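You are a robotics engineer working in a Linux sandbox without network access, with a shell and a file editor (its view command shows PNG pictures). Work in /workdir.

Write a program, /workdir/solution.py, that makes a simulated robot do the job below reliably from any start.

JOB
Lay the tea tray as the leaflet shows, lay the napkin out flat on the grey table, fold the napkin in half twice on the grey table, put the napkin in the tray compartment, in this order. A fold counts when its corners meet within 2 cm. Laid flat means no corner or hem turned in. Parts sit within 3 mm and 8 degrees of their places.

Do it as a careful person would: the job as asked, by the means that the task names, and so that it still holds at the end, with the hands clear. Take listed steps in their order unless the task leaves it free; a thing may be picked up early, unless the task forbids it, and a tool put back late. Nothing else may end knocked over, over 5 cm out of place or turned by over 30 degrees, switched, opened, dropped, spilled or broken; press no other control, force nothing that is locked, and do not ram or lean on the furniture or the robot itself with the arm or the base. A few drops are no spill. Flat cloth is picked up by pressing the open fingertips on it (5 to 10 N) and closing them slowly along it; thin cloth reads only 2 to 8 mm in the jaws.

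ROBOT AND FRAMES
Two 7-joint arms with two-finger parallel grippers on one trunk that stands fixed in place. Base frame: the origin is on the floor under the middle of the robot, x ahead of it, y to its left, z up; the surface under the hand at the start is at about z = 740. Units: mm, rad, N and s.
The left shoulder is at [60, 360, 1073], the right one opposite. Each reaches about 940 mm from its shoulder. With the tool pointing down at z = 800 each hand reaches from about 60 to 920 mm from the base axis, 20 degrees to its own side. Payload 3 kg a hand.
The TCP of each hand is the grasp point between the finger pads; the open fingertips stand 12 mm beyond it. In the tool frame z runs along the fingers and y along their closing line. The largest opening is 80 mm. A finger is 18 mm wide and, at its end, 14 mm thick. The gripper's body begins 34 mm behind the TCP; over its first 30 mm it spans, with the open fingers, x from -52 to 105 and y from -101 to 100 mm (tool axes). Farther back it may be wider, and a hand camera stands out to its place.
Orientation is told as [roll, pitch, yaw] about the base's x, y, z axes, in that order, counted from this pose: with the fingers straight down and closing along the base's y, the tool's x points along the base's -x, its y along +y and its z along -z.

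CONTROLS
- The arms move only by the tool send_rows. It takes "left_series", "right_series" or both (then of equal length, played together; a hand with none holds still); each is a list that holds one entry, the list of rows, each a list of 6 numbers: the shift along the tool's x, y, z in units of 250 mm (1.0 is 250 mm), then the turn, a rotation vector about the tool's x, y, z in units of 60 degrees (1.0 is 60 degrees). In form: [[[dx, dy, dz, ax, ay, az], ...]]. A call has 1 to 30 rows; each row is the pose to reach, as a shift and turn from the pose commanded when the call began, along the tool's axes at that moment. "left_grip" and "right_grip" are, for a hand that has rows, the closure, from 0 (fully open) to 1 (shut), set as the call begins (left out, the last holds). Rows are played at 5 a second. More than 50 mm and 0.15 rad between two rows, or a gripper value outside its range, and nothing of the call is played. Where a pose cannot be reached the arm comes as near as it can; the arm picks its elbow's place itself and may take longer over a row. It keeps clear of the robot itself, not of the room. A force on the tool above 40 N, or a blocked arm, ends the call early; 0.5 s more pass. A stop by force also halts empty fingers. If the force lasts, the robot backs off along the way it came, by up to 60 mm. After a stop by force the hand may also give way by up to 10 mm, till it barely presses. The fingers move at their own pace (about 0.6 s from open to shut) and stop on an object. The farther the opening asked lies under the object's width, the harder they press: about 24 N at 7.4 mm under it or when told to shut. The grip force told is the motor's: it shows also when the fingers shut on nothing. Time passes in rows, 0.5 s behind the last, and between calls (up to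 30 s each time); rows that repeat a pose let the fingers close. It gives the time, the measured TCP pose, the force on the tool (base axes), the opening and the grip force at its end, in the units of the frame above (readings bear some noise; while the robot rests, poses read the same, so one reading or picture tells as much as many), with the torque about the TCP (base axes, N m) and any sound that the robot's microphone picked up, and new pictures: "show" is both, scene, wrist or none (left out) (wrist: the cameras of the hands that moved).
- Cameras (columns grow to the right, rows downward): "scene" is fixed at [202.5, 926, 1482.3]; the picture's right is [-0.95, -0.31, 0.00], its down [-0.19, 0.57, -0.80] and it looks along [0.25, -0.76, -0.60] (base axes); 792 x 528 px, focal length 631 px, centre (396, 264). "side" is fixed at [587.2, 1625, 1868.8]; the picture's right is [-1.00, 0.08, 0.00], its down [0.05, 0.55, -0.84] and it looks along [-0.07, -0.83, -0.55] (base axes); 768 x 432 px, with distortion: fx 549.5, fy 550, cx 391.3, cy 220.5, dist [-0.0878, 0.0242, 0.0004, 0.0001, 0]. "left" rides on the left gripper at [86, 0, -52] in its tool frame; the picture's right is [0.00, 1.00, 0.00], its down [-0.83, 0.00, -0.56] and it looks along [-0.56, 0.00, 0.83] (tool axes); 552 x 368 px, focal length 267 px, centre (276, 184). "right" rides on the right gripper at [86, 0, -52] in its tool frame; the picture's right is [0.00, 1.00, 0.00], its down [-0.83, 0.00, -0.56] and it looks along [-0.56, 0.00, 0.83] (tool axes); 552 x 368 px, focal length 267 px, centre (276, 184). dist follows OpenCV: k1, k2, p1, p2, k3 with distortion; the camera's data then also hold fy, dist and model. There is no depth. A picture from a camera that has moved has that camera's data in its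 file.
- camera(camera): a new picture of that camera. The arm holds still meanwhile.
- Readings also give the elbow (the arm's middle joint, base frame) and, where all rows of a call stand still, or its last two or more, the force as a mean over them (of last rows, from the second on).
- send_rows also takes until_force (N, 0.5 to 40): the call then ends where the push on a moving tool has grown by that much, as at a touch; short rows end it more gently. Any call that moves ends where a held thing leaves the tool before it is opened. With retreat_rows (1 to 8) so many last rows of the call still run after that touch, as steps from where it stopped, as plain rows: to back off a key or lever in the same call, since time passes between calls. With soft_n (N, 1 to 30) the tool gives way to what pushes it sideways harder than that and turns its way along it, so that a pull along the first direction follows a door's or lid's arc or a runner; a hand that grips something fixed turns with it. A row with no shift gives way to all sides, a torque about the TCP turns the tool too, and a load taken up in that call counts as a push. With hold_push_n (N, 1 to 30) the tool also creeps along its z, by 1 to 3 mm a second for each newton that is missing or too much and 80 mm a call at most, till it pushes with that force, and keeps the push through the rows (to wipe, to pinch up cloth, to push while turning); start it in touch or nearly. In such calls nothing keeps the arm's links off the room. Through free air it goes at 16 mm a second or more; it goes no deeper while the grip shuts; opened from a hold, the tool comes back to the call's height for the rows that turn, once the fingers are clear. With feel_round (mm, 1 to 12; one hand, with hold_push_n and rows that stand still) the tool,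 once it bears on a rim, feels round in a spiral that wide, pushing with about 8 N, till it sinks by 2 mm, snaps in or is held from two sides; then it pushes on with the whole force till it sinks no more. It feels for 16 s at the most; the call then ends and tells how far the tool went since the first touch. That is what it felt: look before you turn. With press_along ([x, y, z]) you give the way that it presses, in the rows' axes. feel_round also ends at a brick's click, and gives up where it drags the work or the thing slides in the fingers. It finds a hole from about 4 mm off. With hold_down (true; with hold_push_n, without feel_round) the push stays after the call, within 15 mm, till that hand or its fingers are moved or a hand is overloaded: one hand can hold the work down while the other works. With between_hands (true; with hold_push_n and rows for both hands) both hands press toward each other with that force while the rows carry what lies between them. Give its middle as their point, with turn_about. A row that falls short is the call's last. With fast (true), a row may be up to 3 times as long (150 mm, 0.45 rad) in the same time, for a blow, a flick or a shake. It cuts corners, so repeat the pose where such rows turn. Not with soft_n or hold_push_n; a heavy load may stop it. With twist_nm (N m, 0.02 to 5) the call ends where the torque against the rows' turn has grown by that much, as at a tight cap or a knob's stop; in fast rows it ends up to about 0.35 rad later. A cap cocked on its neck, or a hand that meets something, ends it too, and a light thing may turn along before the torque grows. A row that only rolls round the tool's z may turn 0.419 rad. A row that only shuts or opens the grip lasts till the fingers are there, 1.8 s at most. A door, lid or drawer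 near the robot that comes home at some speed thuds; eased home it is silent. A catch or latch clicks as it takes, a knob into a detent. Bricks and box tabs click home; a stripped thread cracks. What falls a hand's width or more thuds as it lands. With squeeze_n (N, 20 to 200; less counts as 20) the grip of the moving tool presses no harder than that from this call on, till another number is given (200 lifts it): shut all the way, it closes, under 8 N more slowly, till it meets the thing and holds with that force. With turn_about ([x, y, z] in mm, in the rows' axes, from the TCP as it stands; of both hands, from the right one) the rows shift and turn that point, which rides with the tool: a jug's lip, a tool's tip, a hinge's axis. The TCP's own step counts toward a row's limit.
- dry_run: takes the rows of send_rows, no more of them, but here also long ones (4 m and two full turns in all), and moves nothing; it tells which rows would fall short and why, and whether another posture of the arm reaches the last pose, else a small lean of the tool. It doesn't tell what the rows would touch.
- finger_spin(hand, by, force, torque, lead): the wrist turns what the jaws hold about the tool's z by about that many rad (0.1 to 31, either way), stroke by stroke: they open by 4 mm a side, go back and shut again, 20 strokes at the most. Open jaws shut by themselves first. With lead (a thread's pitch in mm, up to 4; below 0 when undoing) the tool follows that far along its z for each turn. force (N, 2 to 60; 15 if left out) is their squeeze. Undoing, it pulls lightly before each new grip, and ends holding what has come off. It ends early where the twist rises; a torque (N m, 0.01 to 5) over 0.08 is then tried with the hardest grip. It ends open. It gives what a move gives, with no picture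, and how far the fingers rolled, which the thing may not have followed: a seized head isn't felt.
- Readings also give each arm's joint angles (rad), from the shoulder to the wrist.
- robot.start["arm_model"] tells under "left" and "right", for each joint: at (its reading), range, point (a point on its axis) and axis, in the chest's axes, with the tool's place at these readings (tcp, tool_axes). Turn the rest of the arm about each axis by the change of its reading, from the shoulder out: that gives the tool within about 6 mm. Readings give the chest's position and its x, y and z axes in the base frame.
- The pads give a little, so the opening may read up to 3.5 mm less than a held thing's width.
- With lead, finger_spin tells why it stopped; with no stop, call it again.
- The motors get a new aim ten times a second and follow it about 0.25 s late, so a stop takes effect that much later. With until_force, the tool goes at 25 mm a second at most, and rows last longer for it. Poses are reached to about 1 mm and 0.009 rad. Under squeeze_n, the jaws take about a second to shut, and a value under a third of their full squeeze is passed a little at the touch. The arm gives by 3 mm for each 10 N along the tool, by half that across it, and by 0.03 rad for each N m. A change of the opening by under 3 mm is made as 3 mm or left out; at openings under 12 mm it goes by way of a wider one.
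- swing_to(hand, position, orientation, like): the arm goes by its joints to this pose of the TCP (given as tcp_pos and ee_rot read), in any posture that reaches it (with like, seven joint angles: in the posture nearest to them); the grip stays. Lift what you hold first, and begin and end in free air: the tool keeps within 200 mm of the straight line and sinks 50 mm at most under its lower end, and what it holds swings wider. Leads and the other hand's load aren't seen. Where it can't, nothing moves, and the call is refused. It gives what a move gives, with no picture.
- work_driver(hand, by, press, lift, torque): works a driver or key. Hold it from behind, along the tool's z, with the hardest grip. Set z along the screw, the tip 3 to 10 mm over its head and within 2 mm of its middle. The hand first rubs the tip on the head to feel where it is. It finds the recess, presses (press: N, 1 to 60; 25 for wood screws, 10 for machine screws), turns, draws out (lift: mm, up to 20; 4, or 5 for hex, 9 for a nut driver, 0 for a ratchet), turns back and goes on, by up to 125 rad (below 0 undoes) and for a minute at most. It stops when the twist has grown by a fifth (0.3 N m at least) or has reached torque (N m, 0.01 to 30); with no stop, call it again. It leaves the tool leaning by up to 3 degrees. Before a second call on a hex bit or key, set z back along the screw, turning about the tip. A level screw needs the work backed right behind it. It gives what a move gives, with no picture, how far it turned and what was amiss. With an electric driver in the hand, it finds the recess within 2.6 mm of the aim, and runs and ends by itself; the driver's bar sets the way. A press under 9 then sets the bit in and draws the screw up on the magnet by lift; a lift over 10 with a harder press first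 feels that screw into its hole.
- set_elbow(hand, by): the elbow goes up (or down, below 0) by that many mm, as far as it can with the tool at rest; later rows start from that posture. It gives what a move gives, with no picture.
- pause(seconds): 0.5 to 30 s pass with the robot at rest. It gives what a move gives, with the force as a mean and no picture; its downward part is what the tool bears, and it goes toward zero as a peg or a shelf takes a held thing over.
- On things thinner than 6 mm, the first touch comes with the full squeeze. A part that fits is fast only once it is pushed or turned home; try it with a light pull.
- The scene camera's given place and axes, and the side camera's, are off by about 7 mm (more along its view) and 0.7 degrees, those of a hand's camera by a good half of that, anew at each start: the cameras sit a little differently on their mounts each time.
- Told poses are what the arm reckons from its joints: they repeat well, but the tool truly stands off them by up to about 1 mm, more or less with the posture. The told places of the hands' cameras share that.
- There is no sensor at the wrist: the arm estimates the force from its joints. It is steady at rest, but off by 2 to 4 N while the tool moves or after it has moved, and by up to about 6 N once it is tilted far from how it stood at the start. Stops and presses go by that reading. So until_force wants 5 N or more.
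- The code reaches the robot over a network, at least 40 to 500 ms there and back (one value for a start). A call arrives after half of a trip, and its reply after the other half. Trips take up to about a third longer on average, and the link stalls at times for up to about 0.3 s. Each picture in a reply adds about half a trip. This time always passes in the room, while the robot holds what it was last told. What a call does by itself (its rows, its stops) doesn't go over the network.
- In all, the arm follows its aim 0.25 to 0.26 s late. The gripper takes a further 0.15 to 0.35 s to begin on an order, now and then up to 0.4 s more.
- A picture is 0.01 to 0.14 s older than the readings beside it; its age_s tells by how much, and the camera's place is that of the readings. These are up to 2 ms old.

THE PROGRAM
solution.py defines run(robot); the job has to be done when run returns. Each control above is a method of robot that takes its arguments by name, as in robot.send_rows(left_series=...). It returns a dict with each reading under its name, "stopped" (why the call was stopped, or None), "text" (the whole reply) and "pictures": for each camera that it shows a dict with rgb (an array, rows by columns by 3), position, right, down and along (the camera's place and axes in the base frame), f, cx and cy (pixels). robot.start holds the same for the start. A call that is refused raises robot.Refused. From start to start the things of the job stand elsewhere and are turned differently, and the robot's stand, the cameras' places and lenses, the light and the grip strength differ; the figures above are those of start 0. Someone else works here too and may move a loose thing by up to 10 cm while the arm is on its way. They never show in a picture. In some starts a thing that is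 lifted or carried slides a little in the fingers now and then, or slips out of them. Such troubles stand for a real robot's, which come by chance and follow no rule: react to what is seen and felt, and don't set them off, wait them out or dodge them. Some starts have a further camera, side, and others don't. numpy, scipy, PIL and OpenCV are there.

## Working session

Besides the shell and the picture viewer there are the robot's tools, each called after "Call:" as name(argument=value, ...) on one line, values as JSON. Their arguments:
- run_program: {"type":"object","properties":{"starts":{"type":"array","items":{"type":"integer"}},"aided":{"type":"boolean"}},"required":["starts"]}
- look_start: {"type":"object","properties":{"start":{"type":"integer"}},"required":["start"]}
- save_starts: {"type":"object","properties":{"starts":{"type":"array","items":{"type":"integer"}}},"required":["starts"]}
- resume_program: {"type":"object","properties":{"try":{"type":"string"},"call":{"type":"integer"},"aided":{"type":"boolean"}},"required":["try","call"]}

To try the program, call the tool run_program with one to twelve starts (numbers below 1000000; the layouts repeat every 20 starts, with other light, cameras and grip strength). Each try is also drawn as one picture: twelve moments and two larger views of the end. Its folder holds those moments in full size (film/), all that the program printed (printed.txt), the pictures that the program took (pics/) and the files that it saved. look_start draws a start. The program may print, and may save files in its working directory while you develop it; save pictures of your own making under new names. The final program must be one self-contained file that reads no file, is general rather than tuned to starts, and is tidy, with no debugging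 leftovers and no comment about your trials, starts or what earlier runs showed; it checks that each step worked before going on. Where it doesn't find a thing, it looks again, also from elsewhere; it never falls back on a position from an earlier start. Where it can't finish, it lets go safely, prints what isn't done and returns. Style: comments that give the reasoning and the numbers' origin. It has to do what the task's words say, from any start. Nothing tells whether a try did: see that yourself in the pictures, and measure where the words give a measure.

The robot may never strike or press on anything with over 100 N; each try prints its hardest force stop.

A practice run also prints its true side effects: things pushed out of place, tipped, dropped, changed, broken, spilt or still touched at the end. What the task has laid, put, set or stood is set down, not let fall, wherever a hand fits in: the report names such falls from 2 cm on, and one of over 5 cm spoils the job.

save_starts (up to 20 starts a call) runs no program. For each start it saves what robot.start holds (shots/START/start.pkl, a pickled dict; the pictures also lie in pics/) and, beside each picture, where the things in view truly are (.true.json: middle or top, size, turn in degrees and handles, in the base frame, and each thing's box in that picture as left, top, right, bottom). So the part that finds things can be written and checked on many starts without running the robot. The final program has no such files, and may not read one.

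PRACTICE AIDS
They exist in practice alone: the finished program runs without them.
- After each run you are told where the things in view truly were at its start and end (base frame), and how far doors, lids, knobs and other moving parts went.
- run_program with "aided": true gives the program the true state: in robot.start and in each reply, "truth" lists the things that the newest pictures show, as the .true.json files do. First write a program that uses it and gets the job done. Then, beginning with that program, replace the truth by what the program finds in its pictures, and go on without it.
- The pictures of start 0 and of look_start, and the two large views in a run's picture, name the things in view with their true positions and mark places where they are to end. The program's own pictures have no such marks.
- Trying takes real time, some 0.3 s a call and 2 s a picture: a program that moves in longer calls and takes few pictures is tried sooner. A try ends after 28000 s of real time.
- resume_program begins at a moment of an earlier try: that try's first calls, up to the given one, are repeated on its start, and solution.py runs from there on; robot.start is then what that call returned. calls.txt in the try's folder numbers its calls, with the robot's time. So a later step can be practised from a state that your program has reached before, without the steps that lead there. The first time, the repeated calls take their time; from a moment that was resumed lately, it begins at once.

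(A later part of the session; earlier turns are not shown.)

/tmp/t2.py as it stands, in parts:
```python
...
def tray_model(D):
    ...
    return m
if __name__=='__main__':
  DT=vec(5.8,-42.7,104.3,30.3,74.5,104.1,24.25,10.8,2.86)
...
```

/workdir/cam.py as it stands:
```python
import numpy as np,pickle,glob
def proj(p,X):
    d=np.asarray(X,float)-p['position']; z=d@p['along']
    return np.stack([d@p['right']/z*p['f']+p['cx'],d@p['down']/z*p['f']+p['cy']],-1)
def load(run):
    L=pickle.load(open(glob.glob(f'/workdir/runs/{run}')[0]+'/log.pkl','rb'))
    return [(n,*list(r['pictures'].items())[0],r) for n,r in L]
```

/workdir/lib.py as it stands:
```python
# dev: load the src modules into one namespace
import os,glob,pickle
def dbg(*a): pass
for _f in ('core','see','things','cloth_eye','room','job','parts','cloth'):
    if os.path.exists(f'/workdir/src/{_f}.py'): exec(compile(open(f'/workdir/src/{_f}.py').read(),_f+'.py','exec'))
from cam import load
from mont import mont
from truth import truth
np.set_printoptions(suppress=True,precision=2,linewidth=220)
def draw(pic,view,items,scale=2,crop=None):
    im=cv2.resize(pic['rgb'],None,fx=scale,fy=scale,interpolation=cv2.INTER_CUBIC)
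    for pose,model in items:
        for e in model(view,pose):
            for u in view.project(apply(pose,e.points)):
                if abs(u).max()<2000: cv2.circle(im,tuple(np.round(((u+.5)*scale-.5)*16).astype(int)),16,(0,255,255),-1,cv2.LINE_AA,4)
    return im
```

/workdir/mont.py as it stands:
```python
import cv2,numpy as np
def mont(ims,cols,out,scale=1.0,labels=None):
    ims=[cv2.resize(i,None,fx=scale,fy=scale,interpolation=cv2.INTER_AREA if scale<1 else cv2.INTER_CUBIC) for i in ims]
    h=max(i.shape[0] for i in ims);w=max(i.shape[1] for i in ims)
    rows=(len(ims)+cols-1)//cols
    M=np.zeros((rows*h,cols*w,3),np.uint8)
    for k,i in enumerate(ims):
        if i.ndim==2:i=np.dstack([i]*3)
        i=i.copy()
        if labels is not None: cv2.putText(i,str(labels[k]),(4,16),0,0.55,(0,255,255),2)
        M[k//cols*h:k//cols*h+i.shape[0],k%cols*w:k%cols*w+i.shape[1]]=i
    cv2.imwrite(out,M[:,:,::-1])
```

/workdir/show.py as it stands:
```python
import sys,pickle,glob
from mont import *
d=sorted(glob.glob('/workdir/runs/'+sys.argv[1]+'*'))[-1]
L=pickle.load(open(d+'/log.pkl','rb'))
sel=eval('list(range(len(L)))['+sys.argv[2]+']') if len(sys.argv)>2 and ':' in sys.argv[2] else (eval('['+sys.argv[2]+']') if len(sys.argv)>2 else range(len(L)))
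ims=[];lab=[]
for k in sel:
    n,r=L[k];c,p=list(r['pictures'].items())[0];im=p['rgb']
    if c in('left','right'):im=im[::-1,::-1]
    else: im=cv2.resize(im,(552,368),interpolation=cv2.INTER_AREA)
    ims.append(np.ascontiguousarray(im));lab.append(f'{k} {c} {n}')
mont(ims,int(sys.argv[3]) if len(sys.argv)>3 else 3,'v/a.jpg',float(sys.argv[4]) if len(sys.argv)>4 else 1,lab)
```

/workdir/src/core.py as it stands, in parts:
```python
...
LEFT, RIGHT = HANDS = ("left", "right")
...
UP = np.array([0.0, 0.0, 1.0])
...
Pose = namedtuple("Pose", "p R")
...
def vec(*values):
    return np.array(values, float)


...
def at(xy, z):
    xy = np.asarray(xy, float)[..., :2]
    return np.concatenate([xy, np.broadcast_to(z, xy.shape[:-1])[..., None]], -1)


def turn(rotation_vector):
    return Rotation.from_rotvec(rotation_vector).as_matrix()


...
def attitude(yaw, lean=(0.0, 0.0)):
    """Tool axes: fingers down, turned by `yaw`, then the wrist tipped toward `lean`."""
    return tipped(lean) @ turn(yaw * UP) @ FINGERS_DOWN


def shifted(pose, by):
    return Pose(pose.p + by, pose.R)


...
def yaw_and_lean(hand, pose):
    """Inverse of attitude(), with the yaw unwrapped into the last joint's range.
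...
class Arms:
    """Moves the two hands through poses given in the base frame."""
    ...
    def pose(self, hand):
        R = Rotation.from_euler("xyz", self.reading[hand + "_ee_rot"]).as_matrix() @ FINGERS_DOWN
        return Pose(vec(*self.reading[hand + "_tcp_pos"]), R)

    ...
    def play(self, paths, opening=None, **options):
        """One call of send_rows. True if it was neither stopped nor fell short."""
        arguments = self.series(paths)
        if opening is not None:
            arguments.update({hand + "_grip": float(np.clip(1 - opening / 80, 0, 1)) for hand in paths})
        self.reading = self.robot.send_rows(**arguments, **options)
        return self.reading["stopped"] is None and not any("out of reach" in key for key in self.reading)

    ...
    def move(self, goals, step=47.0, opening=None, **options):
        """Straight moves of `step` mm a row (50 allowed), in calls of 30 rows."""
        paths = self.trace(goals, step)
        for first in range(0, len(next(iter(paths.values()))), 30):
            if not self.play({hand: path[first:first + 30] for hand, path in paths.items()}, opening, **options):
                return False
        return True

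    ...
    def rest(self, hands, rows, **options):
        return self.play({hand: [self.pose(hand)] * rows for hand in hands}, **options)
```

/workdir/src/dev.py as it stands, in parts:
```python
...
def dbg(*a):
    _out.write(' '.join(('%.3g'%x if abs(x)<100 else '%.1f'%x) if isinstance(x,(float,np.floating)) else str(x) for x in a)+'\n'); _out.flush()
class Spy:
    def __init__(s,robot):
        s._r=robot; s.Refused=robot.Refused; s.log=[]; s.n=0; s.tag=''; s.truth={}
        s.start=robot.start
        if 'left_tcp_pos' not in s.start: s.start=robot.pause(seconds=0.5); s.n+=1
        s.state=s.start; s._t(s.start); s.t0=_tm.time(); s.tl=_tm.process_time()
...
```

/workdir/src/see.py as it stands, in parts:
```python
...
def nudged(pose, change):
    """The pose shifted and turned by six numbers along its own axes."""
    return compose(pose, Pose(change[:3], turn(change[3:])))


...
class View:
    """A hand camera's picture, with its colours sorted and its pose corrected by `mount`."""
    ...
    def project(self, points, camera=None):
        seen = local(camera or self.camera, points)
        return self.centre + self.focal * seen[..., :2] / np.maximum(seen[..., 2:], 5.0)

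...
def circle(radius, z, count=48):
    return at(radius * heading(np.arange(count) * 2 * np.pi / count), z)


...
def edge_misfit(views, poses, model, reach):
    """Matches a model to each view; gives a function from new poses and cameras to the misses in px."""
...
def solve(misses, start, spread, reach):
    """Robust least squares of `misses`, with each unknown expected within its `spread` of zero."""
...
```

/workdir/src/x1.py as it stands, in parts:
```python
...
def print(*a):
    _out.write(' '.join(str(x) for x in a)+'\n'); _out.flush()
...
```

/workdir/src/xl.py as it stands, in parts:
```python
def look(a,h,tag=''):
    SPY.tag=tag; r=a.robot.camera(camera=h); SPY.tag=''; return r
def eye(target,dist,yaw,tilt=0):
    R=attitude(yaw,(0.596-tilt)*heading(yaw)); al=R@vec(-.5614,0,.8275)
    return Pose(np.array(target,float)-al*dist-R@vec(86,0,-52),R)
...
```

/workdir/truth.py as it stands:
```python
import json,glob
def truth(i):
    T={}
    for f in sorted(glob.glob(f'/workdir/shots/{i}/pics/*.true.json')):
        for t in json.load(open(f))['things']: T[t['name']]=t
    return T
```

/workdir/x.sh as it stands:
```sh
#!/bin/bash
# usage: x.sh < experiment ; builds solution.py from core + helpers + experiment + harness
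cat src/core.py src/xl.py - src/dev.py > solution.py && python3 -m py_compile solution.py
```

```bash
cd /workdir && python3 show.py 016_start12 0,7,8,9,10,11,12,13,14 3 1 && python3 -c "
from truth import truth
import json
for s in (2,12):
  for k,v in truth(s).items(): print(s,json.dumps({a:b for a,b in v.items() if a!='box'}))
"
```

```text
2 {"name": "tea tray", "centre": [515.0, -254.0, 752.0], "size": [240.0, 324.0, 24.0], "yaw": 79.0, "tilt": 0, "foot_top_z": [740.0, 764.0]}
2 {"name": "clay teapot", "centre": [615.0, 443.0, 779.0], "size": [130.0, 74.0, 62.0], "yaw": 145.0, "tilt": 0, "foot_top_z": [748.0, 810.0]}
2 {"name": "tea infuser", "centre": [436.0, 505.0, 773.0], "size": [51.0, 51.0, 50.0], "yaw": -90.0, "tilt": 0, "foot_top_z": [748.0, 798.0]}
2 {"name": "teapot lid", "centre": [485.0, 409.0, 763.0], "size": [53.0, 53.0, 31.0], "yaw": -137.0, "tilt": 0, "foot_top_z": [748.0, 779.0]}
2 {"name": "cup saucer", "centre": [383.0, 351.0, 756.0], "size": [57.0, 57.0, 16.0], "yaw": -161.0, "tilt": 0, "foot_top_z": [748.0, 764.0]}
2 {"name": "tea cup", "centre": [361.0, 426.0, 769.0], "size": [50.0, 50.0, 42.0], "yaw": -144.0, "tilt": 0, "foot_top_z": [748.0, 790.0]}
2 {"name": "napkin", "centre": [503.0, 99.0, 762.0], "corners": [[417.0, 90.0, 741.0], [539.0, -22.0, 741.0], [612.0, 80.0, 741.0], [444.0, 187.0, 742.0]], "top_z": 802.0, "own_corners": [[417.0, 90.0, 741.0], [461.0, 169.0, 741.0], [540.0, 165.0, 741.0], [539.0, -22.0, 741.0]], "lies_open": 0.25}
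2 {"name": "grey table", "top": [635.0, 58.0, 740.0], "size": [1275.0, 690.0], "yaw": 90.0}
2 {"name": "tray compartment", "top": [569.0, -265.0, 748.0], "size": [226.0, 200.0], "yaw": 79.0}
2 {"name": "leaflet", "centre": [841.0, 131.0, 873.0], "size": [420.0, 193.0, 265.0], "yaw": -86.0, "tilt": 0, "foot_top_z": [740.0, 1005.0]}
2 {"name": "white parts board", "centre": [483.0, 425.0, 744.0], "size": [180.0, 280.0, 8.0], "yaw": -76.0, "tilt": 0, "foot_top_z": [740.0, 748.0]}
12 {"name": "tea tray", "centre": [502.0, -114.0, 752.0], "size": [240.0, 324.0, 24.0], "yaw": -54.0, "tilt": 0, "foot_top_z": [740.0, 764.0]}
12 {"name": "clay teapot", "centre": [607.0, 414.0, 779.0], "size": [130.0, 74.0, 62.0], "yaw": 92.0, "tilt": 0, "foot_top_z": [748.0, 810.0]}
12 {"name": "tea infuser", "centre": [565.0, 594.0, 764.0], "size": [51.0, 51.0, 50.0], "yaw": -18.0, "tilt": 80, "foot_top_z": [725.0, 803.0]}
12 {"name": "teapot lid", "centre": [502.0, 471.0, 763.0], "size": [53.0, 53.0, 31.0], "yaw": 125.0, "tilt": 0, "foot_top_z": [748.0, 779.0]}
12 {"name": "cup saucer", "centre": [410.0, 405.0, 756.0], "size": [57.0, 57.0, 16.0], "yaw": 7.0, "tilt": 0, "foot_top_z": [748.0, 764.0]}
12 {"name": "tea cup", "centre": [451.0, 585.0, 763.0], "size": [50.0, 50.0, 42.0], "yaw": -4.0, "tilt": 65, "foot_top_z": [721.0, 804.0]}
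12 {"name": "napkin", "centre": [521.0, 111.0, 762.0], "corners": [[441.0, 86.0, 741.0], [552.0, 5.0, 757.0], [605.0, 167.0, 743.0], [458.0, 199.0, 747.0]], "top_z": 802.0, "own_corners": [[441.0, 86.0, 741.0], [476.0, 185.0, 741.0], [568.0, 174.0, 746.0], [552.0, 5.0, 757.0]], "lies_open": 0.23}
12 {"name": "grey table", "top": [635.0, 108.0, 740.0], "size": [1275.0, 690.0], "yaw": 90.0}
12 {"name": "tray compartment", "top": [457.0, -147.0, 748.0], "size": [226.0, 200.0], "yaw": -54.0}
12 {"name": "white parts board", "centre": [511.0, 468.0, 744.0], "size": [180.0, 280.0, 8.0], "yaw": -90.0, "tilt": 0, "foot_top_z": [740.0, 748.0]}
12 {"name": "leaflet", "centre": [837.0, 39.0, 873.0], "size": [420.0, 193.0, 265.0], "yaw": -85.0, "tilt": 0, "foot_top_z": [740.0, 1005.0]}
```

View /workdir/v/a.jpg

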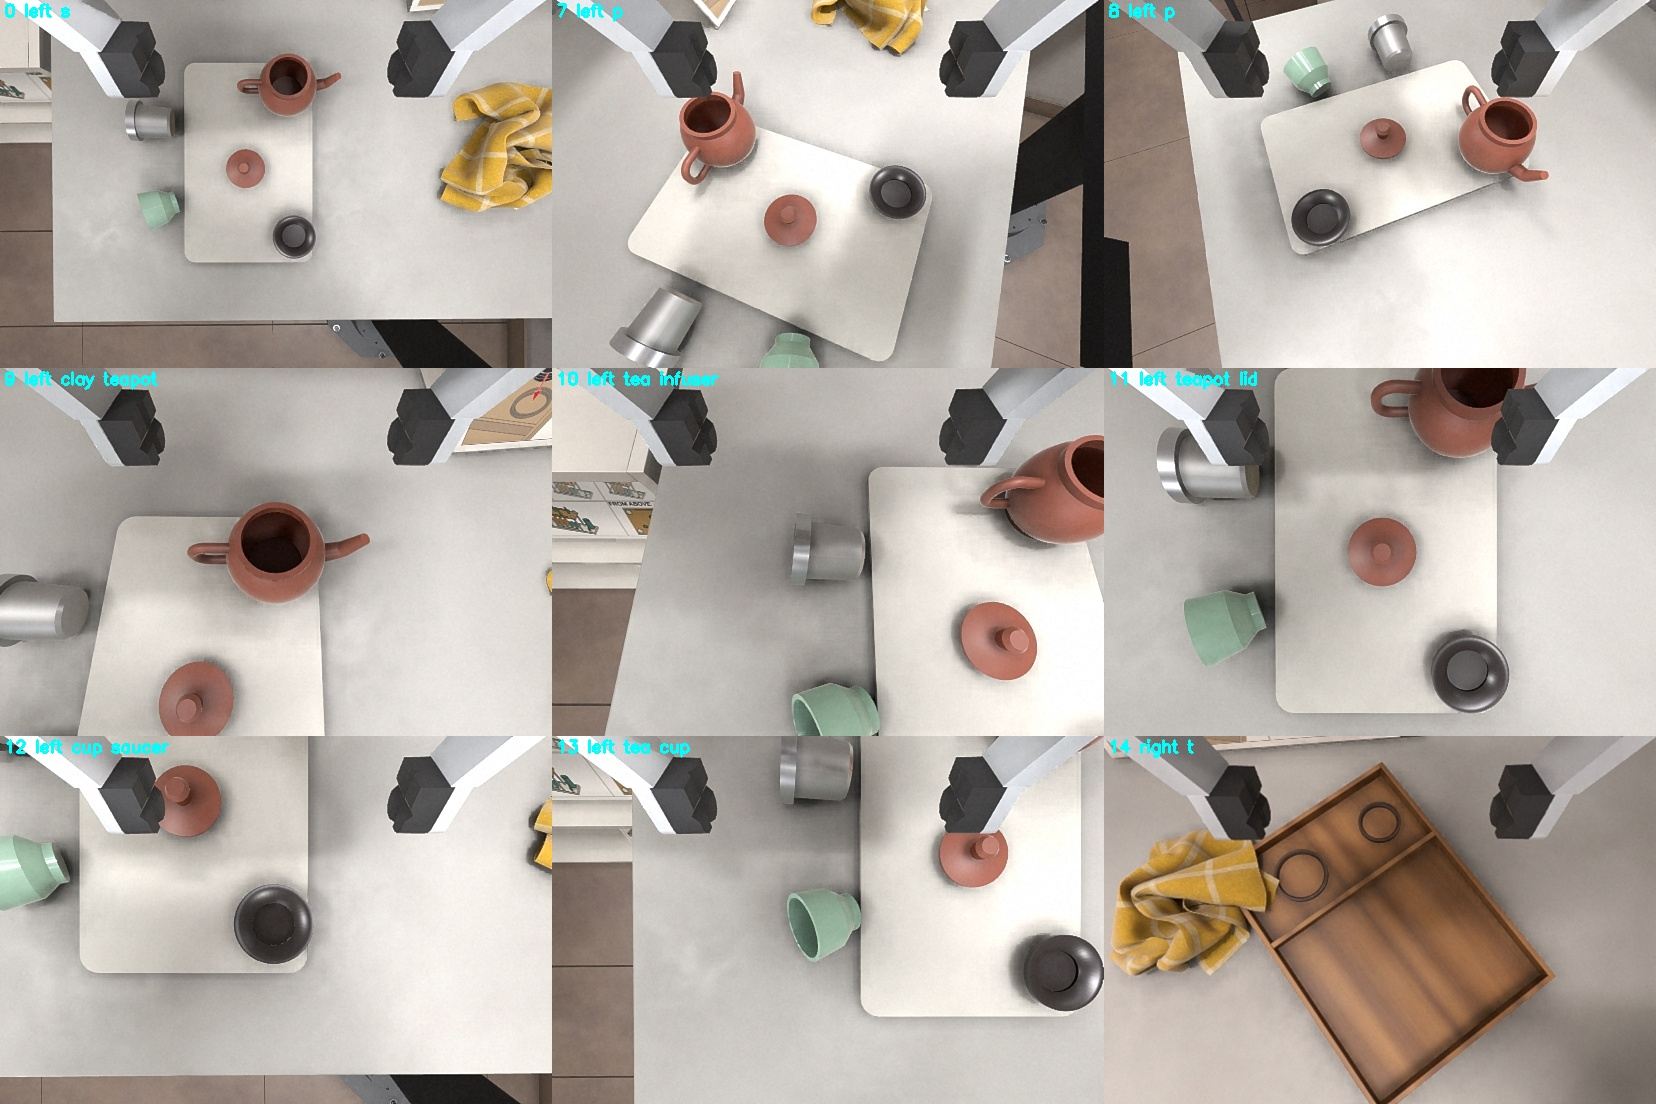

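```bash
cd /workdir && ./x.sh <<'EOF'
def run(robot):
    a=Arms(robot)
    t=SPY.truth['tea tray']; T=turn(np.radians(t['yaw'])*UP); c=at(t['centre'],740)
    big=c+T@vec(-43,104.1,8); small=c+T@vec(74.2,104.1,8)
    for yaw,tilt in((0,0),(1.2,.5),(-.8,.5)):
        a.move({RIGHT:eye(c,400,yaw,tilt)}); look(a,RIGHT,'cal')
    S=vec(480,60,1000)
    side=eye(S,175,np.pi/2,np.pi/2)
    park=Pose(vec(420,-620,1080),attitude(0))
    a.move({RIGHT:park})
    for yaw,tilt in((-1.5,.3),(-.6,.5),(-2.2,.5)):
        a.move({LEFT:eye((big+small)/2,330,yaw,tilt)}); look(a,LEFT,'cal')
    a.move({LEFT:eye(vec(480,430,740),400,0)}); look(a,LEFT,'parts')
    for name,h,dst,z in(('clay teapot',34,big,0),('tea infuser',50,big,24),('teapot lid',30,big,68),('cup saucer',16,small,0),('tea cup',37,small,5)):
        p=SPY.truth[name]; yaw=np.radians(p['yaw']) if name=='clay teapot' else 0
        flip=0
        if yaw_and_lean(LEFT,Pose(at(p['centre'],800),attitude(yaw)))[2]>1.6: yaw-=np.pi; flip=np.pi
        R=attitude(yaw); g=at(p['centre'],748+h)
        a.move({LEFT:[Pose(at(g,960),R),Pose(g+UP*70,R)]},opening=80); a.rest([LEFT],2); look(a,LEFT,'above '+name)
        a.move({LEFT:Pose(g,R)},until_force=8); look(a,LEFT,'at')
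        a.rest([LEFT],8,opening=0,squeeze_n=20); look(a,LEFT,'shut')
        a.move({LEFT:[Pose(at(g,960),R),Pose(S+UP*(h-p['size'][2]/2),attitude(-np.pi/2))]}); look(a,LEFT,'held')
        a.move({RIGHT:[shifted(side,vec(0,-150,0)),side]}); a.rest([RIGHT],2); look(a,RIGHT,'side '+name); dbg(SPY.truth[name])
        if name=='clay teapot':
            a.move({RIGHT:shifted(side,vec(0,-60,0))})
            a.move({LEFT:Pose(a.pose(LEFT).p,attitude(0))}); a.rest([RIGHT],2); look(a,RIGHT,'side2')
        a.move({RIGHT:[shifted(side,vec(0,-150,0)),park]})
        R=attitude(np.radians(t['yaw'])-flip if name=='clay teapot' else np.radians(t['yaw'])-np.pi)
        g=dst+UP*(z+h)
        a.move({LEFT:[Pose(at(g,980),R),Pose(g+UP*(45 if 'inf' in name else 15),R)]}); a.rest([LEFT],2); look(a,LEFT,'over')
        a.move({LEFT:Pose(g-UP*12,R)},until_force=6,step=3); look(a,LEFT,'down'); dbg(SPY.truth[name])
        a.rest([LEFT],6,opening=80)
        a.move({LEFT:Pose(at(g,980),R)}); look(a,LEFT,'placed'); dbg(SPY.truth[name])
    for yaw,tilt in((-1.5,.3),(-.6,.7),(-2.2,.7)):
        a.move({LEFT:eye((big+small)/2+UP*40,280,yaw,tilt)}); look(a,LEFT,'end')
EOF
```

```text
(no output)
```

Call:
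run_program(starts=[2], aided=true)

```text
start 2: the program ran to its end; ended at 236 s after 130 calls; force stops 6, the hardest at 48 N; side effects: none; picture: runs/023_start2/film.png
truly, at the start (base frame, mm): tea tray middle [515.0, -254.0, 752.0], turned 79.0 degrees; clay teapot middle [615.0, 443.0, 779.0], turned 145.0 degrees; tea infuser middle [436.0, 505.0, 773.0], turned -90.0 degrees; teapot lid middle [485.0, 409.0, 763.0], turned -137.0 degrees; cup saucer middle [383.0, 351.0, 756.0], turned -161.0 degrees; tea cup middle [361.0, 426.0, 769.0], turned -144.0 degrees; napkin middle [503.0, 99.0, 762.0], its own corners [[417.0, 90.0, 741.0], [461.0, 169.0, 741.0], [540.0, 165.0, 741.0], [539.0, -22.0, 741.0]], 25% lying open; grey table top [635.0, 58.0, 740.0], turned 90.0 degrees; tray compartment top [569.0, -265.0, 748.0], turned 79.0 degrees; leaflet middle [841.0, 131.0, 873.0], turned -86.0 degrees; white parts board middle [483.0, 425.0, 744.0], turned -76.0 degrees
truly, at the end (base frame, mm): tea tray middle [518.0, -219.0, 752.0], turned 78.0 degrees; clay teapot middle [437.0, -224.0, 789.0], turned 122.0 degrees; tea infuser middle [452.0, -215.0, 788.0], turned 130.0 degrees; teapot lid middle [510.0, -168.0, 763.0], turned -1.0 degrees; cup saucer middle [383.0, 351.0, 756.0], turned -161.0 degrees; tea cup middle [427.0, -162.0, 773.0], turned 112.0 degrees; napkin middle [503.0, 99.0, 762.0], its own corners [[417.0, 90.0, 741.0], [461.0, 169.0, 741.0], [540.0, 165.0, 741.0], [539.0, -22.0, 741.0]], 25% lying open; grey table top [635.0, 58.0, 740.0], turned 90.0 degrees; tray compartment top [571.0, -231.0, 748.0], turned 78.0 degrees
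```

```bash
cd /workdir && grep -v camera runs/023_start2/out.txt | cut -c1-230 | sed 's/send_rows//' | head -120; python3 show.py 023_start2 7:31 6 .5
```

```text
  #1    R[556.8,-254.1,1048.8][0.0,0.59,0.0] w80.2 F[-1.0,0.2,-1.0] t1.7   rt2 
  #3    R[474.7,-357.4,1030.9][0.0,0.1,1.2] w80.2 F[0.0,0.1,-0.4] t4.8   rt7 
  #5    R[437.5,-174.8,1031.2][0.0,0.09,-0.8] w80.2 F[0.1,-0.8,-1.5] t8.8   rt10 
  #7    R[425.1,-497.6,1066.6][0.02,0.02,-0.21] w80.2 F[-0.7,2.7,0.0] t11.5 stopped in row 9 (right hand): the force on the tool passed its limit at 40 N (the readings are from after the stop); the commanded pose is now t
  #8    L[413.9,-188.1,988.6][0.0,0.3,-1.5] w80.2 F[1.7,-0.4,-0.2] t14.6   rt16 
  #10    L[351.6,-175.4,977.3][-0.0,0.09,-0.6] w80.2 F[1.4,0.4,0.4] t17.1   rt18 
  #12    L[461.3,-156.0,977.6][0.0,0.09,-2.2] w80.2 F[0.7,0.0,-0.6] t20.5   rt21 
  #14    L[519.3,430.2,1048.8][0.0,0.6,0.0] w80.2 F[0.6,-0.4,1.4] t25.2   rt26 
  #16  {'left_grip': 0.0}  L[615.5,442.8,850.9][0.0,-0.0,-0.61] w80.2 F[2.1,-0.2,-0.3] t28.5   rt31 
  #17    L[615.5,442.8,851.3][0.0,-0.0,-0.61] w80.2 F[2.06,-0.27,0.19] t29.6   rt32 
  #19  {'until_force': 8}  L[615.3,443.6,782.5][0.0,-0.0,-0.61] w80.2 F[1.3,2.0,1.8] t33.3   rt36 
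  #21  {'left_grip': 1.0, 'squeeze_n': 20}  L[615.0,443.7,782.5][-0.0,0.0,-0.61] w73.3 F[1.65,1.48,1.12] t36.4   rt41 
  #23    L[479.1,58.9,1001.8][-0.0,0.0,-1.57] w73.3 F[0.7,1.2,-2.2] t40.2   rt46 
  #25    R[478.9,-22.9,1042.6][0.0,-0.98,1.57] w80.2 F[0.2,0.5,-0.8] t45.3   rt53 
  #26    R[479.0,-23.6,1042.0][0.0,-0.98,1.57] w80.2 F[0.24,0.86,-0.85] t46.4   rt54 
{'name': 'clay teapot', 'centre': [479.0, 58.0, 998.0], 'size': [130.0, 74.0, 62.0], 'yaw': 90.0, 'tilt': 0, 'foot_top_z': [967.0, 1029.0]}
  #28    R[480.1,-83.8,1042.9][0.0,-0.98,1.57] w80.2 F[0.8,2.6,-2.5] t47.7   rt58 
  #29    L[479.2,59.0,1001.3][0.0,-0.0,-0.01] w73.0 F[1.2,0.5,-2.6] t50.8   rt62 
  #30    R[480.2,-83.8,1042.1][0.0,-0.98,1.57] w80.2 F[1.0,2.38,-2.01] t51.9   rt64 
  #32    R[436.6,-482.9,1063.9][0.23,-0.08,0.46] w80.2 F[1.6,5.6,-2.0] t55.8 stopped in row 15 (right hand): the force on the tool passed its limit at 42 N (the readings are from after the stop); the commanded pose is now
  #33    L[405.1,-276.1,797.3][0.0,0.0,-1.76] w73.0 F[2.3,1.6,-0.2] t59.8   rt72 
  #34    L[404.9,-275.6,796.9][0.0,0.0,-1.76] w73.0 F[1.41,2.21,-0.36] t60.9   rt73 
  #36  {'until_force': 6}  L[404.8,-276.1,786.4][0.0,0.0,-1.77] w73.0 F[2.5,1.1,1.8] t62.9 stopped in row 5 (left hand): the force on the tool changed by as much as was asked; the commanded pose now lies on the row's line
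{'name': 'clay teapot', 'centre': [404.0, -277.0, 779.0], 'size': [130.0, 74.0, 62.0], 'yaw': 79.0, 'tilt': 0, 'foot_top_z': [748.0, 810.0]}
  #38  {'left_grip': 0.0}  L[404.8,-276.1,786.4][0.0,0.0,-1.77] w80.2 F[2.27,1.31,1.68] t65.2   rt81 
  #39    L[404.4,-275.8,980.1][0.0,0.0,-1.76] w80.2 F[1.3,-1.7,-0.7] t66.9   rt83 
{'name': 'clay teapot', 'centre': [404.0, -277.0, 779.0], 'size': [130.0, 74.0, 62.0], 'yaw': 79.0, 'tilt': 0, 'foot_top_z': [748.0, 810.0]}
  #41  {'left_grip': 0.0}  L[439.3,504.5,866.6][-0.0,0.0,0.0] w80.2 F[1.8,-0.2,1.2] t71.8   rt88 
  #42    L[439.2,504.5,865.7][-0.0,0.0,-0.0] w80.2 F[1.82,-0.16,0.98] t72.8   rt90 
  #44  {'until_force': 8}  L[436.6,505.0,798.4][-0.0,0.0,-0.0] w80.2 F[0.6,-0.8,0.8] t76.5   rt94 
  #46  {'left_grip': 1.0, 'squeeze_n': 20}  L[436.5,504.9,798.4][-0.0,0.0,-0.0] w50.9 F[0.58,-0.8,0.68] t80.1   rt101 
  #48    L[478.6,60.6,1023.7][0.0,0.0,-1.57] w50.9 F[1.7,0.5,-0.3] t85.0   rt112 
  #50    R[479.3,-23.3,1041.8][0.0,-0.97,1.57] w80.2 F[0.6,0.9,-0.9] t89.2   rt118 
  #51    R[479.6,-23.6,1041.9][0.0,-0.98,1.57] w80.2 F[0.67,1.4,-0.91] t90.3   rt119 
{'name': 'tea infuser', 'centre': [479.0, 61.0, 998.0], 'size': [51.0, 51.0, 50.0], 'yaw': 180.0, 'tilt': 0, 'foot_top_z': [973.0, 1024.0]}
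  #53    R[437.3,-482.2,1061.7][0.24,-0.08,0.46] w80.2 F[-0.3,4.2,-1.2] t94.6 stopped in row 17 (right hand): the force on the tool passed its limit at 48 N (the readings are from after the stop); the commanded pose is no
  #54    L[404.8,-276.8,866.8][0.0,0.0,-1.76] w50.9 F[0.7,-1.1,-0.1] t97.5   rt133 
  #55    L[405.3,-277.1,866.5][0.0,0.0,-1.76] w50.9 F[1.46,-0.48,-0.67] t99.3   rt136 
  #57  {'until_force': 6}  L[404.4,-277.2,822.5][0.0,0.0,-1.76] w50.9 F[0.7,0.4,0.8] t103.8 stopped in row 17 (left hand): the force on the tool changed by as much as was asked; the commanded pose now lies on the row's li
{'name': 'tea infuser', 'centre': [404.0, -277.0, 797.0], 'size': [51.0, 51.0, 50.0], 'yaw': 169.0, 'tilt': 0, 'foot_top_z': [772.0, 822.0]}
  #59  {'left_grip': 0.0}  L[404.4,-277.2,822.5][0.0,0.0,-1.76] w79.8 F[0.86,0.39,0.7] t106.1   rt151 
  #60    L[404.7,-275.8,980.2][0.0,-0.0,-1.76] w79.8 F[1.6,-1.5,0.6] t107.7   rt153 
{'name': 'tea infuser', 'centre': [404.0, -277.0, 795.0], 'size': [51.0, 51.0, 50.0], 'yaw': 169.0, 'tilt': 0, 'foot_top_z': [770.0, 820.0]}
  #62  {'left_grip': 0.0}  L[487.5,409.7,847.8][-0.0,0.0,-0.0] w79.8 F[1.0,-1.6,1.1] t112.2   rt159 
  #63    L[487.4,409.2,847.6][-0.0,0.0,-0.0] w79.8 F[1.18,-1.44,0.84] t113.3   rt160 
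  #65  {'until_force': 8}  L[484.8,408.9,778.2][0.0,0.0,0.0] w79.8 F[1.9,1.5,0.5] t117.0   rt164 
  #67  {'left_grip': 1.0, 'squeeze_n': 20}  L[484.8,408.9,778.3][0.0,0.0,0.0] w15.6 F[1.9,1.48,0.37] t121.7   rt168 
  #69    L[479.6,59.7,1013.4][0.0,-0.0,-1.57] w15.6 F[0.6,0.1,0.5] t126.1   rt176 
  #71    R[480.2,-24.1,1042.4][-0.0,-0.97,1.57] w80.2 F[0.7,-1.0,-2.0] t130.4   rt183 
  #72    R[480.3,-23.6,1042.7][-0.0,-0.97,1.57] w80.2 F[0.89,-0.18,-2.09] t131.5   rt185 
{'name': 'teapot lid', 'centre': [479.0, 60.0, 999.0], 'size': [53.0, 53.0, 31.0], 'yaw': 133.0, 'tilt': 0, 'foot_top_z': [983.0, 1014.0]}
  #74    R[438.2,-475.4,1067.1][0.29,-0.15,0.48] w80.2 F[0.2,0.6,-0.6] t135.7 stopped in row 17 (right hand): the force on the tool passed its limit at 40 N (the readings are from after the stop); the commanded pose is no
  #75    L[403.9,-276.2,861.5][0.0,-0.0,-1.76] w15.6 F[1.7,0.2,-0.9] t138.6   rt194 
  #76    L[404.7,-276.0,860.8][0.0,0.0,-1.76] w15.6 F[0.73,-0.43,0.89] t139.7   rt196 
  #78  {'until_force': 6}  L[405.2,-276.9,843.0][0.0,0.0,-1.77] w15.6 F[-0.2,0.4,0.8] t142.6 stopped in row 9 (left hand): the force on the tool changed by as much as was asked; the commanded pose now lies on the row's li
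{'name': 'teapot lid', 'centre': [405.0, -277.0, 829.0], 'size': [53.0, 53.0, 31.0], 'yaw': 122.0, 'tilt': 0, 'foot_top_z': [813.0, 844.0]}
  #80  {'left_grip': 0.0}  L[404.7,-276.1,843.3][0.0,0.0,-1.77] w79.4 F[1.86,-0.63,0.27] t145.8   rt204 
  #81    L[406.0,-276.9,980.0][-0.0,0.0,-1.76] w79.4 F[1.5,-0.9,-1.2] t147.1   rt205 
{'name': 'teapot lid', 'centre': [405.0, -276.0, 828.0], 'size': [53.0, 53.0, 31.0], 'yaw': 122.0, 'tilt': 0, 'foot_top_z': [813.0, 844.0]}
  #83  {'left_grip': 0.0}  L[382.9,351.1,833.1][-0.0,0.0,-0.0] w79.4 F[0.4,-0.1,1.7] t151.4   rt209 
  #84    L[383.2,351.0,833.0][-0.0,0.0,-0.0] w79.4 F[0.25,0.26,0.99] t152.5   rt210 
  #86  {'until_force': 8}  L[383.7,351.1,784.2][0.0,0.0,-0.0] w79.4 F[2.7,0.6,0.9] t155.8 stopped in row 2 (left hand): the force on the tool changed by as much as was asked; the commanded pose now lies on the row's line,
  #88  {'left_grip': 1.0, 'squeeze_n': 20}  L[383.7,350.8,784.2][-0.0,-0.0,0.0] w0.0 F[1.87,-0.67,0.82] t160.6   rt220 
  #90    L[478.9,59.6,1007.3][0.0,0.0,-1.58] w0.0 F[-0.2,-0.5,0.1] t164.8   rt225 
  #92    R[479.9,-24.1,1042.8][0.0,-0.98,1.57] w80.2 F[0.1,1.8,-1.0] t169.5   rt230 
  #93    R[478.9,-23.2,1042.7][0.0,-0.97,1.57] w80.2 F[0.11,1.85,-0.94] t171.3   rt232 
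{'name': 'cup saucer', 'centre': [383.0, 351.0, 756.0], 'size': [57.0, 57.0, 16.0], 'yaw': -161.0, 'tilt': 0, 'foot_top_z': [748.0, 764.0]}
  #95    R[438.1,-481.3,1061.2][0.25,-0.1,0.47] w80.2 F[1.7,4.3,-1.7] t175.6 stopped in row 17 (right hand): the force on the tool passed its limit at 40 N (the readings are from after the stop); the commanded pose is now
  #96    L[427.4,-161.5,778.8][0.0,0.0,-1.76] w0.0 F[2.8,-0.9,1.1] t178.4   rt239 
  #97    L[427.6,-161.2,779.0][0.0,0.0,-1.76] w0.0 F[2.74,-0.99,1.13] t179.5   rt240 
  #99  {'until_force': 6}  L[427.2,-160.6,760.5][0.0,0.0,-1.76] w0.0 F[1.0,-0.2,0.5] t182.3 stopped in row 9 (left hand): the force on the tool changed by as much as was asked; the commanded pose now lies on the row's lin
{'name': 'cup saucer', 'centre': [383.0, 351.0, 756.0], 'size': [57.0, 57.0, 16.0], 'yaw': -161.0, 'tilt': 0, 'foot_top_z': [748.0, 764.0]}
  #101  {'left_grip': 0.0}  L[427.2,-160.8,760.8][-0.0,-0.0,-1.76] w14.1 F[1.86,1.05,0.23] t189.3   rt254 
  #102    L[426.0,-161.6,979.4][0.0,0.0,-1.76] w79.8 F[-0.1,-1.1,-0.4] t191.5   rt260 
{'name': 'cup saucer', 'centre': [383.0, 351.0, 756.0], 'size': [57.0, 57.0, 16.0], 'yaw': -161.0, 'tilt': 0, 'foot_top_z': [748.0, 764.0]}
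  #104  {'left_grip': 0.0}  L[360.6,427.2,855.8][-0.0,0.0,0.0] w79.8 F[3.6,1.5,2.3] t195.6   rt265 
  #105    L[361.1,427.1,855.9][0.0,0.0,-0.0] w79.8 F[3.7,0.76,1.59] t196.7   rt266 
  #107  {'until_force': 8}  L[360.7,427.2,784.5][0.0,0.0,-0.0] w79.8 F[0.4,0.6,-0.2] t200.5   rt270 
  #109  {'left_grip': 1.0, 'squeeze_n': 20}  L[360.6,427.2,784.6][0.0,0.0,-0.0] w50.2 F[0.14,0.49,-0.18] t204.3   rt277 
  #111    L[480.2,58.9,1015.7][-0.0,0.0,-1.58] w49.8 F[0.2,1.7,0.0] t208.4   rt285 
  #113    R[480.0,-23.5,1042.7][-0.0,-0.97,1.58] w80.2 F[0.9,0.9,-1.5] t212.6   rt292 
  #114    R[480.0,-23.7,1042.8][-0.0,-0.98,1.58] w80.2 F[1.04,1.29,-1.84] t213.6   rt293 
{'name': 'tea cup', 'centre': [480.0, 60.0, 1000.0], 'size': [50.0, 50.0, 42.0], 'yaw': 124.0, 'tilt': 0, 'foot_top_z': [978.0, 1021.0]}
  #116    R[436.0,-481.8,1062.6][0.24,-0.08,0.46] w80.2 F[-0.1,3.4,-1.9] t217.9 stopped in row 17 (right hand): the force on the tool passed its limit at 40 N (the readings are from after the stop); the commanded pose is 
  #117    L[426.5,-161.1,804.7][0.0,0.0,-1.76] w49.8 F[0.1,-0.7,0.4] t220.6   rt305 
  #118    L[427.0,-160.5,804.9][0.0,0.0,-1.76] w49.8 F[0.21,-0.75,0.4] t221.7   rt308 
  #120  {'until_force': 6}  L[426.3,-161.3,789.6][0.0,0.0,-1.76] w49.8 F[1.2,0.9,1.4] t224.1 stopped in row 8 (left hand): the force on the tool changed by as much as was asked; the commanded pose now lies on the row's li
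{'name': 'tea cup', 'centre': [426.0, -160.0, 774.0], 'size': [50.0, 50.0, 42.0], 'yaw': 112.0, 'tilt': 2, 'foot_top_z': [751.0, 796.0]}
  #122  {'left_grip': 0.0}  L[427.3,-161.3,789.6][0.0,0.0,-1.76] w79.8 F[0.37,-0.2,0.91] t226.6   rt319 
  #123    L[427.0,-161.7,980.1][-0.0,0.0,-1.76] w79.8 F[2.5,-0.8,0.3] t228.5   rt321 
{'name': 'tea cup', 'centre': [427.0, -162.0, 773.0], 'size': [50.0, 50.0, 42.0], 'yaw': 112.0, 'tilt': 7, 'foot_top_z': [748.0, 798.0]}
  #125    L[414.2,-202.0,980.4][-0.0,0.3,-1.5] w79.8 F[1.7,-1.7,-0.4] t230.2   rt323 
  #127    L[342.6,-169.7,960.0][-0.0,-0.11,-0.6] w79.8 F[1.7,1.7,-0.6] t232.8   rt326 
  #129    L[468.5,-146.5,959.1][-0.0,-0.1,-2.2] w79.8 F[1.4,0.1,1.1] t236.1   rt330 
```

View /workdir/v/a.jpg

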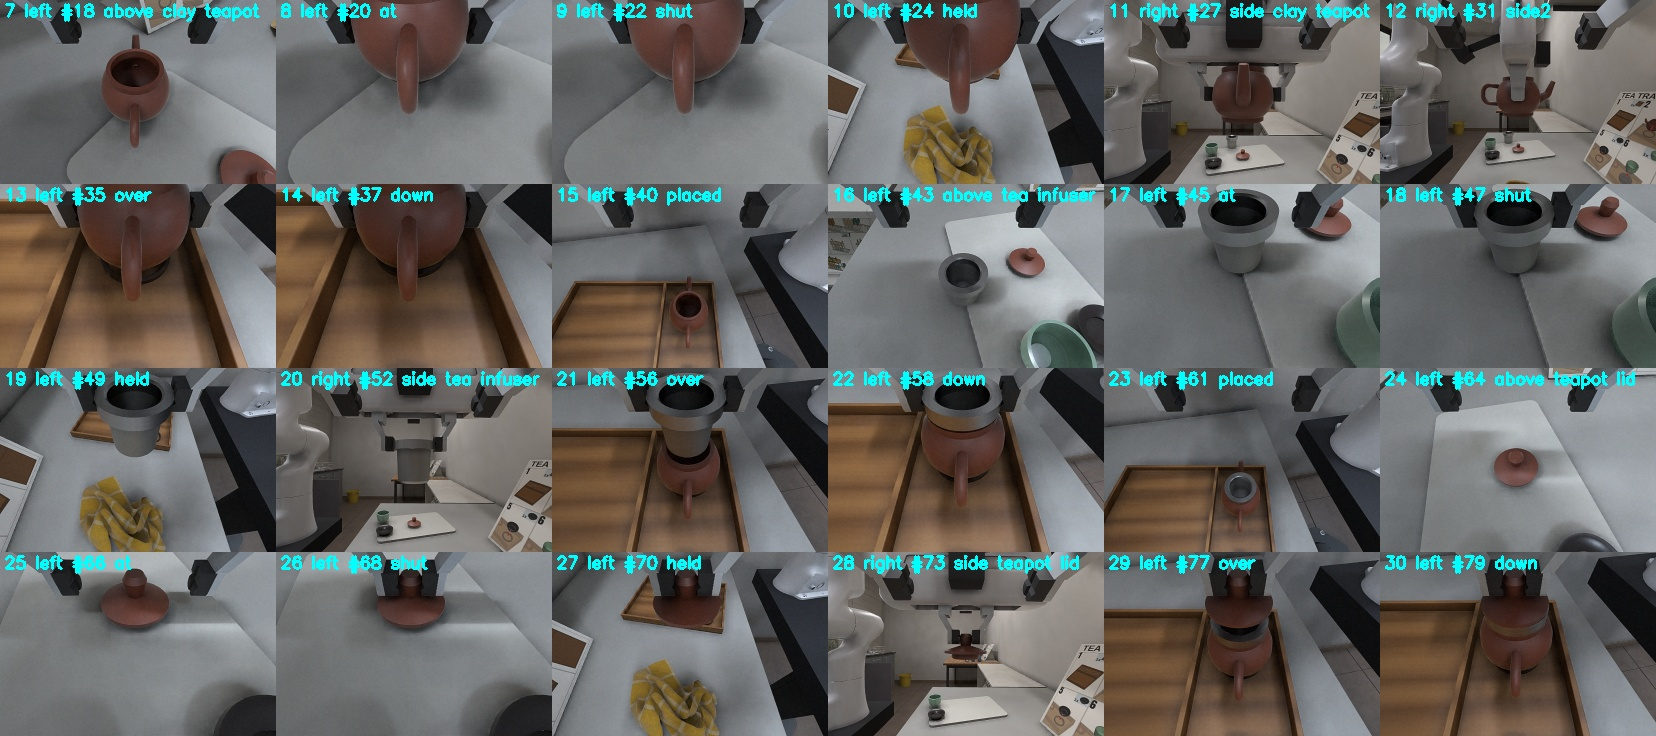

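```bash
cd /workdir && python3 show.py 023_start2 31: 7 .45; python3 - <<'EOF'
from cam import load
L=load('023_start2')
last=None
for i,(n,c,p,r) in enumerate(L):
    T={t['name']:t for t in r['truth']}
    s=[(k,T[k]['centre'],T[k]['yaw'],T[k]['tilt']) for k in('tea tray','clay teapot') if k in T]
    if i>28: print(i,n,s)
EOF
```

```text
29 #77 over [('tea tray', [515.0, -254.0, 752.0], 79.0, 0), ('clay teapot', [404.0, -277.0, 779.0], 79.0, 0)]
30 #79 down [('tea tray', [515.0, -254.0, 752.0], 79.0, 0), ('clay teapot', [404.0, -277.0, 779.0], 79.0, 0)]
31 #82 placed [('tea tray', [515.0, -254.0, 752.0], 79.0, 0), ('clay teapot', [404.0, -277.0, 779.0], 79.0, 0)]
32 #85 above cup saucer [('tea tray', [515.0, -254.0, 752.0], 79.0, 0), ('clay teapot', [404.0, -277.0, 779.0], 79.0, 0)]
33 #87 at [('tea tray', [515.0, -254.0, 752.0], 79.0, 0), ('clay teapot', [404.0, -277.0, 779.0], 79.0, 0)]
34 #89 shut [('tea tray', [515.0, -254.0, 752.0], 79.0, 0), ('clay teapot', [404.0, -277.0, 779.0], 79.0, 0)]
35 #91 held [('tea tray', [515.0, -254.0, 752.0], 79.0, 0), ('clay teapot', [404.0, -277.0, 779.0], 79.0, 0)]
36 #94 side cup saucer [('tea tray', [515.0, -254.0, 752.0], 79.0, 0), ('clay teapot', [404.0, -277.0, 779.0], 79.0, 0)]
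37 #98 over [('tea tray', [515.0, -254.0, 752.0], 79.0, 0), ('clay teapot', [404.0, -277.0, 779.0], 79.0, 0)]
38 #100 down [('tea tray', [515.0, -254.0, 752.0], 79.0, 0), ('clay teapot', [404.0, -277.0, 779.0], 79.0, 0)]
39 #103 placed [('tea tray', [520.0, -211.0, 752.0], 77.0, 0), ('clay teapot', [407.0, -228.0, 779.0], 75.0, 0)]
40 #106 above tea cup [('tea tray', [520.0, -211.0, 752.0], 77.0, 0), ('clay teapot', [407.0, -228.0, 779.0], 75.0, 0)]
41 #108 at [('tea tray', [520.0, -211.0, 752.0], 77.0, 0), ('clay teapot', [407.0, -228.0, 779.0], 75.0, 0)]
42 #110 shut [('tea tray', [520.0, -211.0, 752.0], 77.0, 0), ('clay teapot', [407.0, -228.0, 779.0], 75.0, 0)]
43 #112 held [('tea tray', [520.0, -211.0, 752.0], 77.0, 0), ('clay teapot', [407.0, -228.0, 779.0], 75.0, 0)]
44 #115 side tea cup [('tea tray', [520.0, -211.0, 752.0], 77.0, 0), ('clay teapot', [407.0, -228.0, 779.0], 75.0, 0)]
45 #119 over [('tea tray', [518.0, -219.0, 752.0], 78.0, 0), ('clay teapot', [422.0, -233.0, 788.0], 93.0, 38)]
46 #121 down [('tea tray', [518.0, -219.0, 752.0], 78.0, 0), ('clay teapot', [437.0, -223.0, 789.0], 129.0, 88)]
47 #124 placed [('tea tray', [518.0, -219.0, 752.0], 78.0, 0), ('clay teapot', [437.0, -224.0, 789.0], 122.0, 88)]
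48 #126 end [('tea tray', [518.0, -219.0, 752.0], 78.0, 0), ('clay teapot', [437.0, -224.0, 789.0], 122.0, 88)]
49 #128 end [('tea tray', [518.0, -219.0, 752.0], 78.0, 0), ('clay teapot', [437.0, -224.0, 789.0], 122.0, 88)]
50 #130 end [('tea tray', [518.0, -219.0, 752.0], 78.0, 0), ('clay teapot', [437.0, -224.0, 789.0], 122.0, 88)]
```

View /workdir/v/a.jpg

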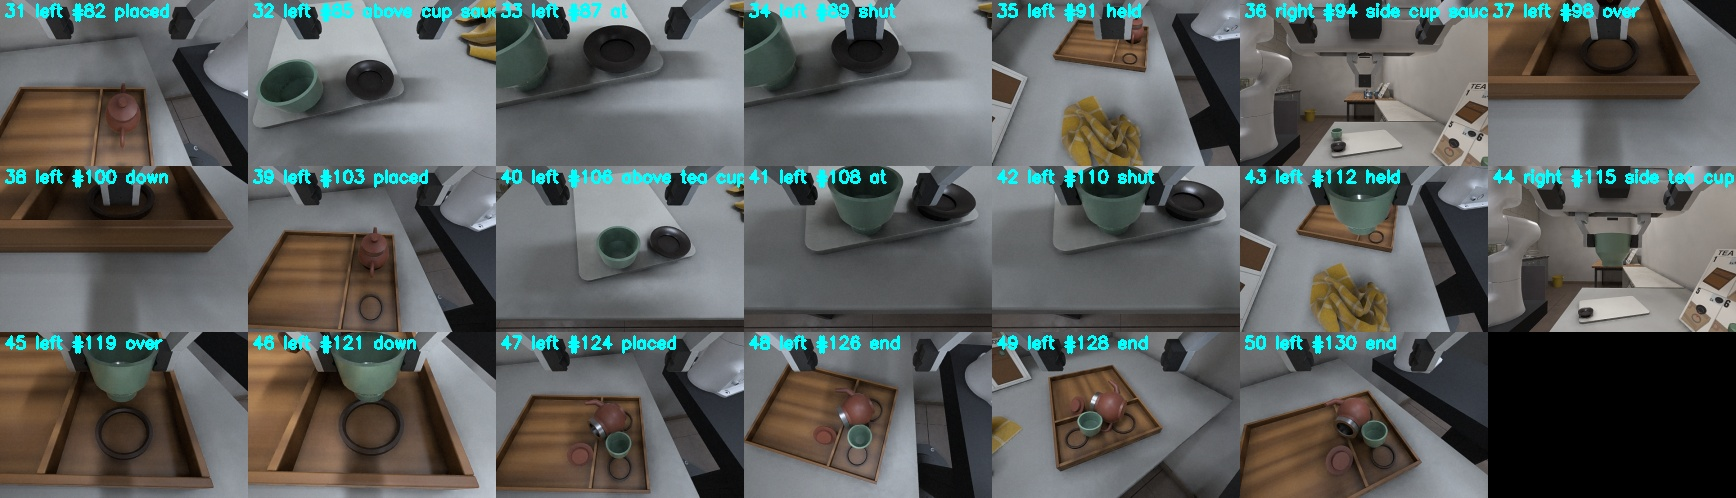

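```bash
cd /workdir
cat > /tmp/t4.py <<'EOF'
import sys; sys.path.insert(0,'/tmp')
from t2 import *
DT=vec(5.75,-43,104.1,30.3,74.2,104.1,24.25,11,2.85)
L=load('023_start2'); t=truth(2)['tea tray']; T=Pose(at(t['centre'],740),turn(np.radians(t['yaw'])*UP))
sp=vec(3,3,.01,1e-5,1e-5,.02,4,4,6,.007,.007,.007)
M={}
for h,ks in(('right',(0,1,2)),('left',(3,4,5))):
    V=[View(L[k][2],np.zeros(6),80) for k in ks]; x=np.zeros(12)
    for reach in (10,7,4,2,2):
        for v in V: v.camera=nudged(v.told,x[6:])
        ms=edge_misfit(V,[nudged(T,x[:6])]*len(V),tray_model(DT),reach)
        x=solve(lambda x:ms([nudged(T,x[:6])]*len(V),[nudged(v.told,x[6:]) for v in V]),x,sp,reach)
    print(h,x[:2],x[6:9],np.degrees(x[9:])); M[h]=x[6:]
pickle.dump(M,open('/tmp/m23.pkl','wb'))
def ortho(k,u0,u1,z0,z1,s):
    n,c,p,r=L[k]; v=View(p,M[c],80); o=vec(*r['state']['left_tcp_pos'])
    U,Z=np.meshgrid(np.arange(u0,u1,1/s),np.arange(z1,z0,-1/s))
    px=v.project(o+np.stack([U,0*U,Z],-1)).astype(np.float32)
    im=cv2.remap(p['rgb'],px[...,0],px[...,1],cv2.INTER_CUBIC); im=(255*(im/200.)**.7).clip(0,255).astype(np.uint8)
    for u in range(-(-u0//10*10),u1,10):
        for z in range(-(-z0//10*10),z1,10):
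            q=(int((u-u0)*s),int((z1-z)*s)); cv2.circle(im,q,2 if u%50==0 and z%50==0 else 1,(0,255,255) if u or z else (255,0,0),-1)
    return im
if __name__=='__main__':
    mont([ortho(11,-75,75,-45,40,5.5),ortho(12,-75,75,-45,40,5.5),ortho(20,-150,150,-60,110,2.75),ortho(12,-150,150,-40,130,2.75)],2,'v/a.jpg')
    mont([ortho(20,-35,35,-58,8,7.5),ortho(28,-35,35,-50,16,7.5),ortho(44,-35,35,-50,16,7.5)],3,'v/b.jpg')
EOF
python3 /tmp/t4.py
```

```text
right [-0.63 -0.06] [2.33 1.48 4.95] [ 0.02 -0.44 -0.35]
left [1.05 0.02] [-2.1  -3.26  2.69] [ 0.1  -0.17  0.05]
```

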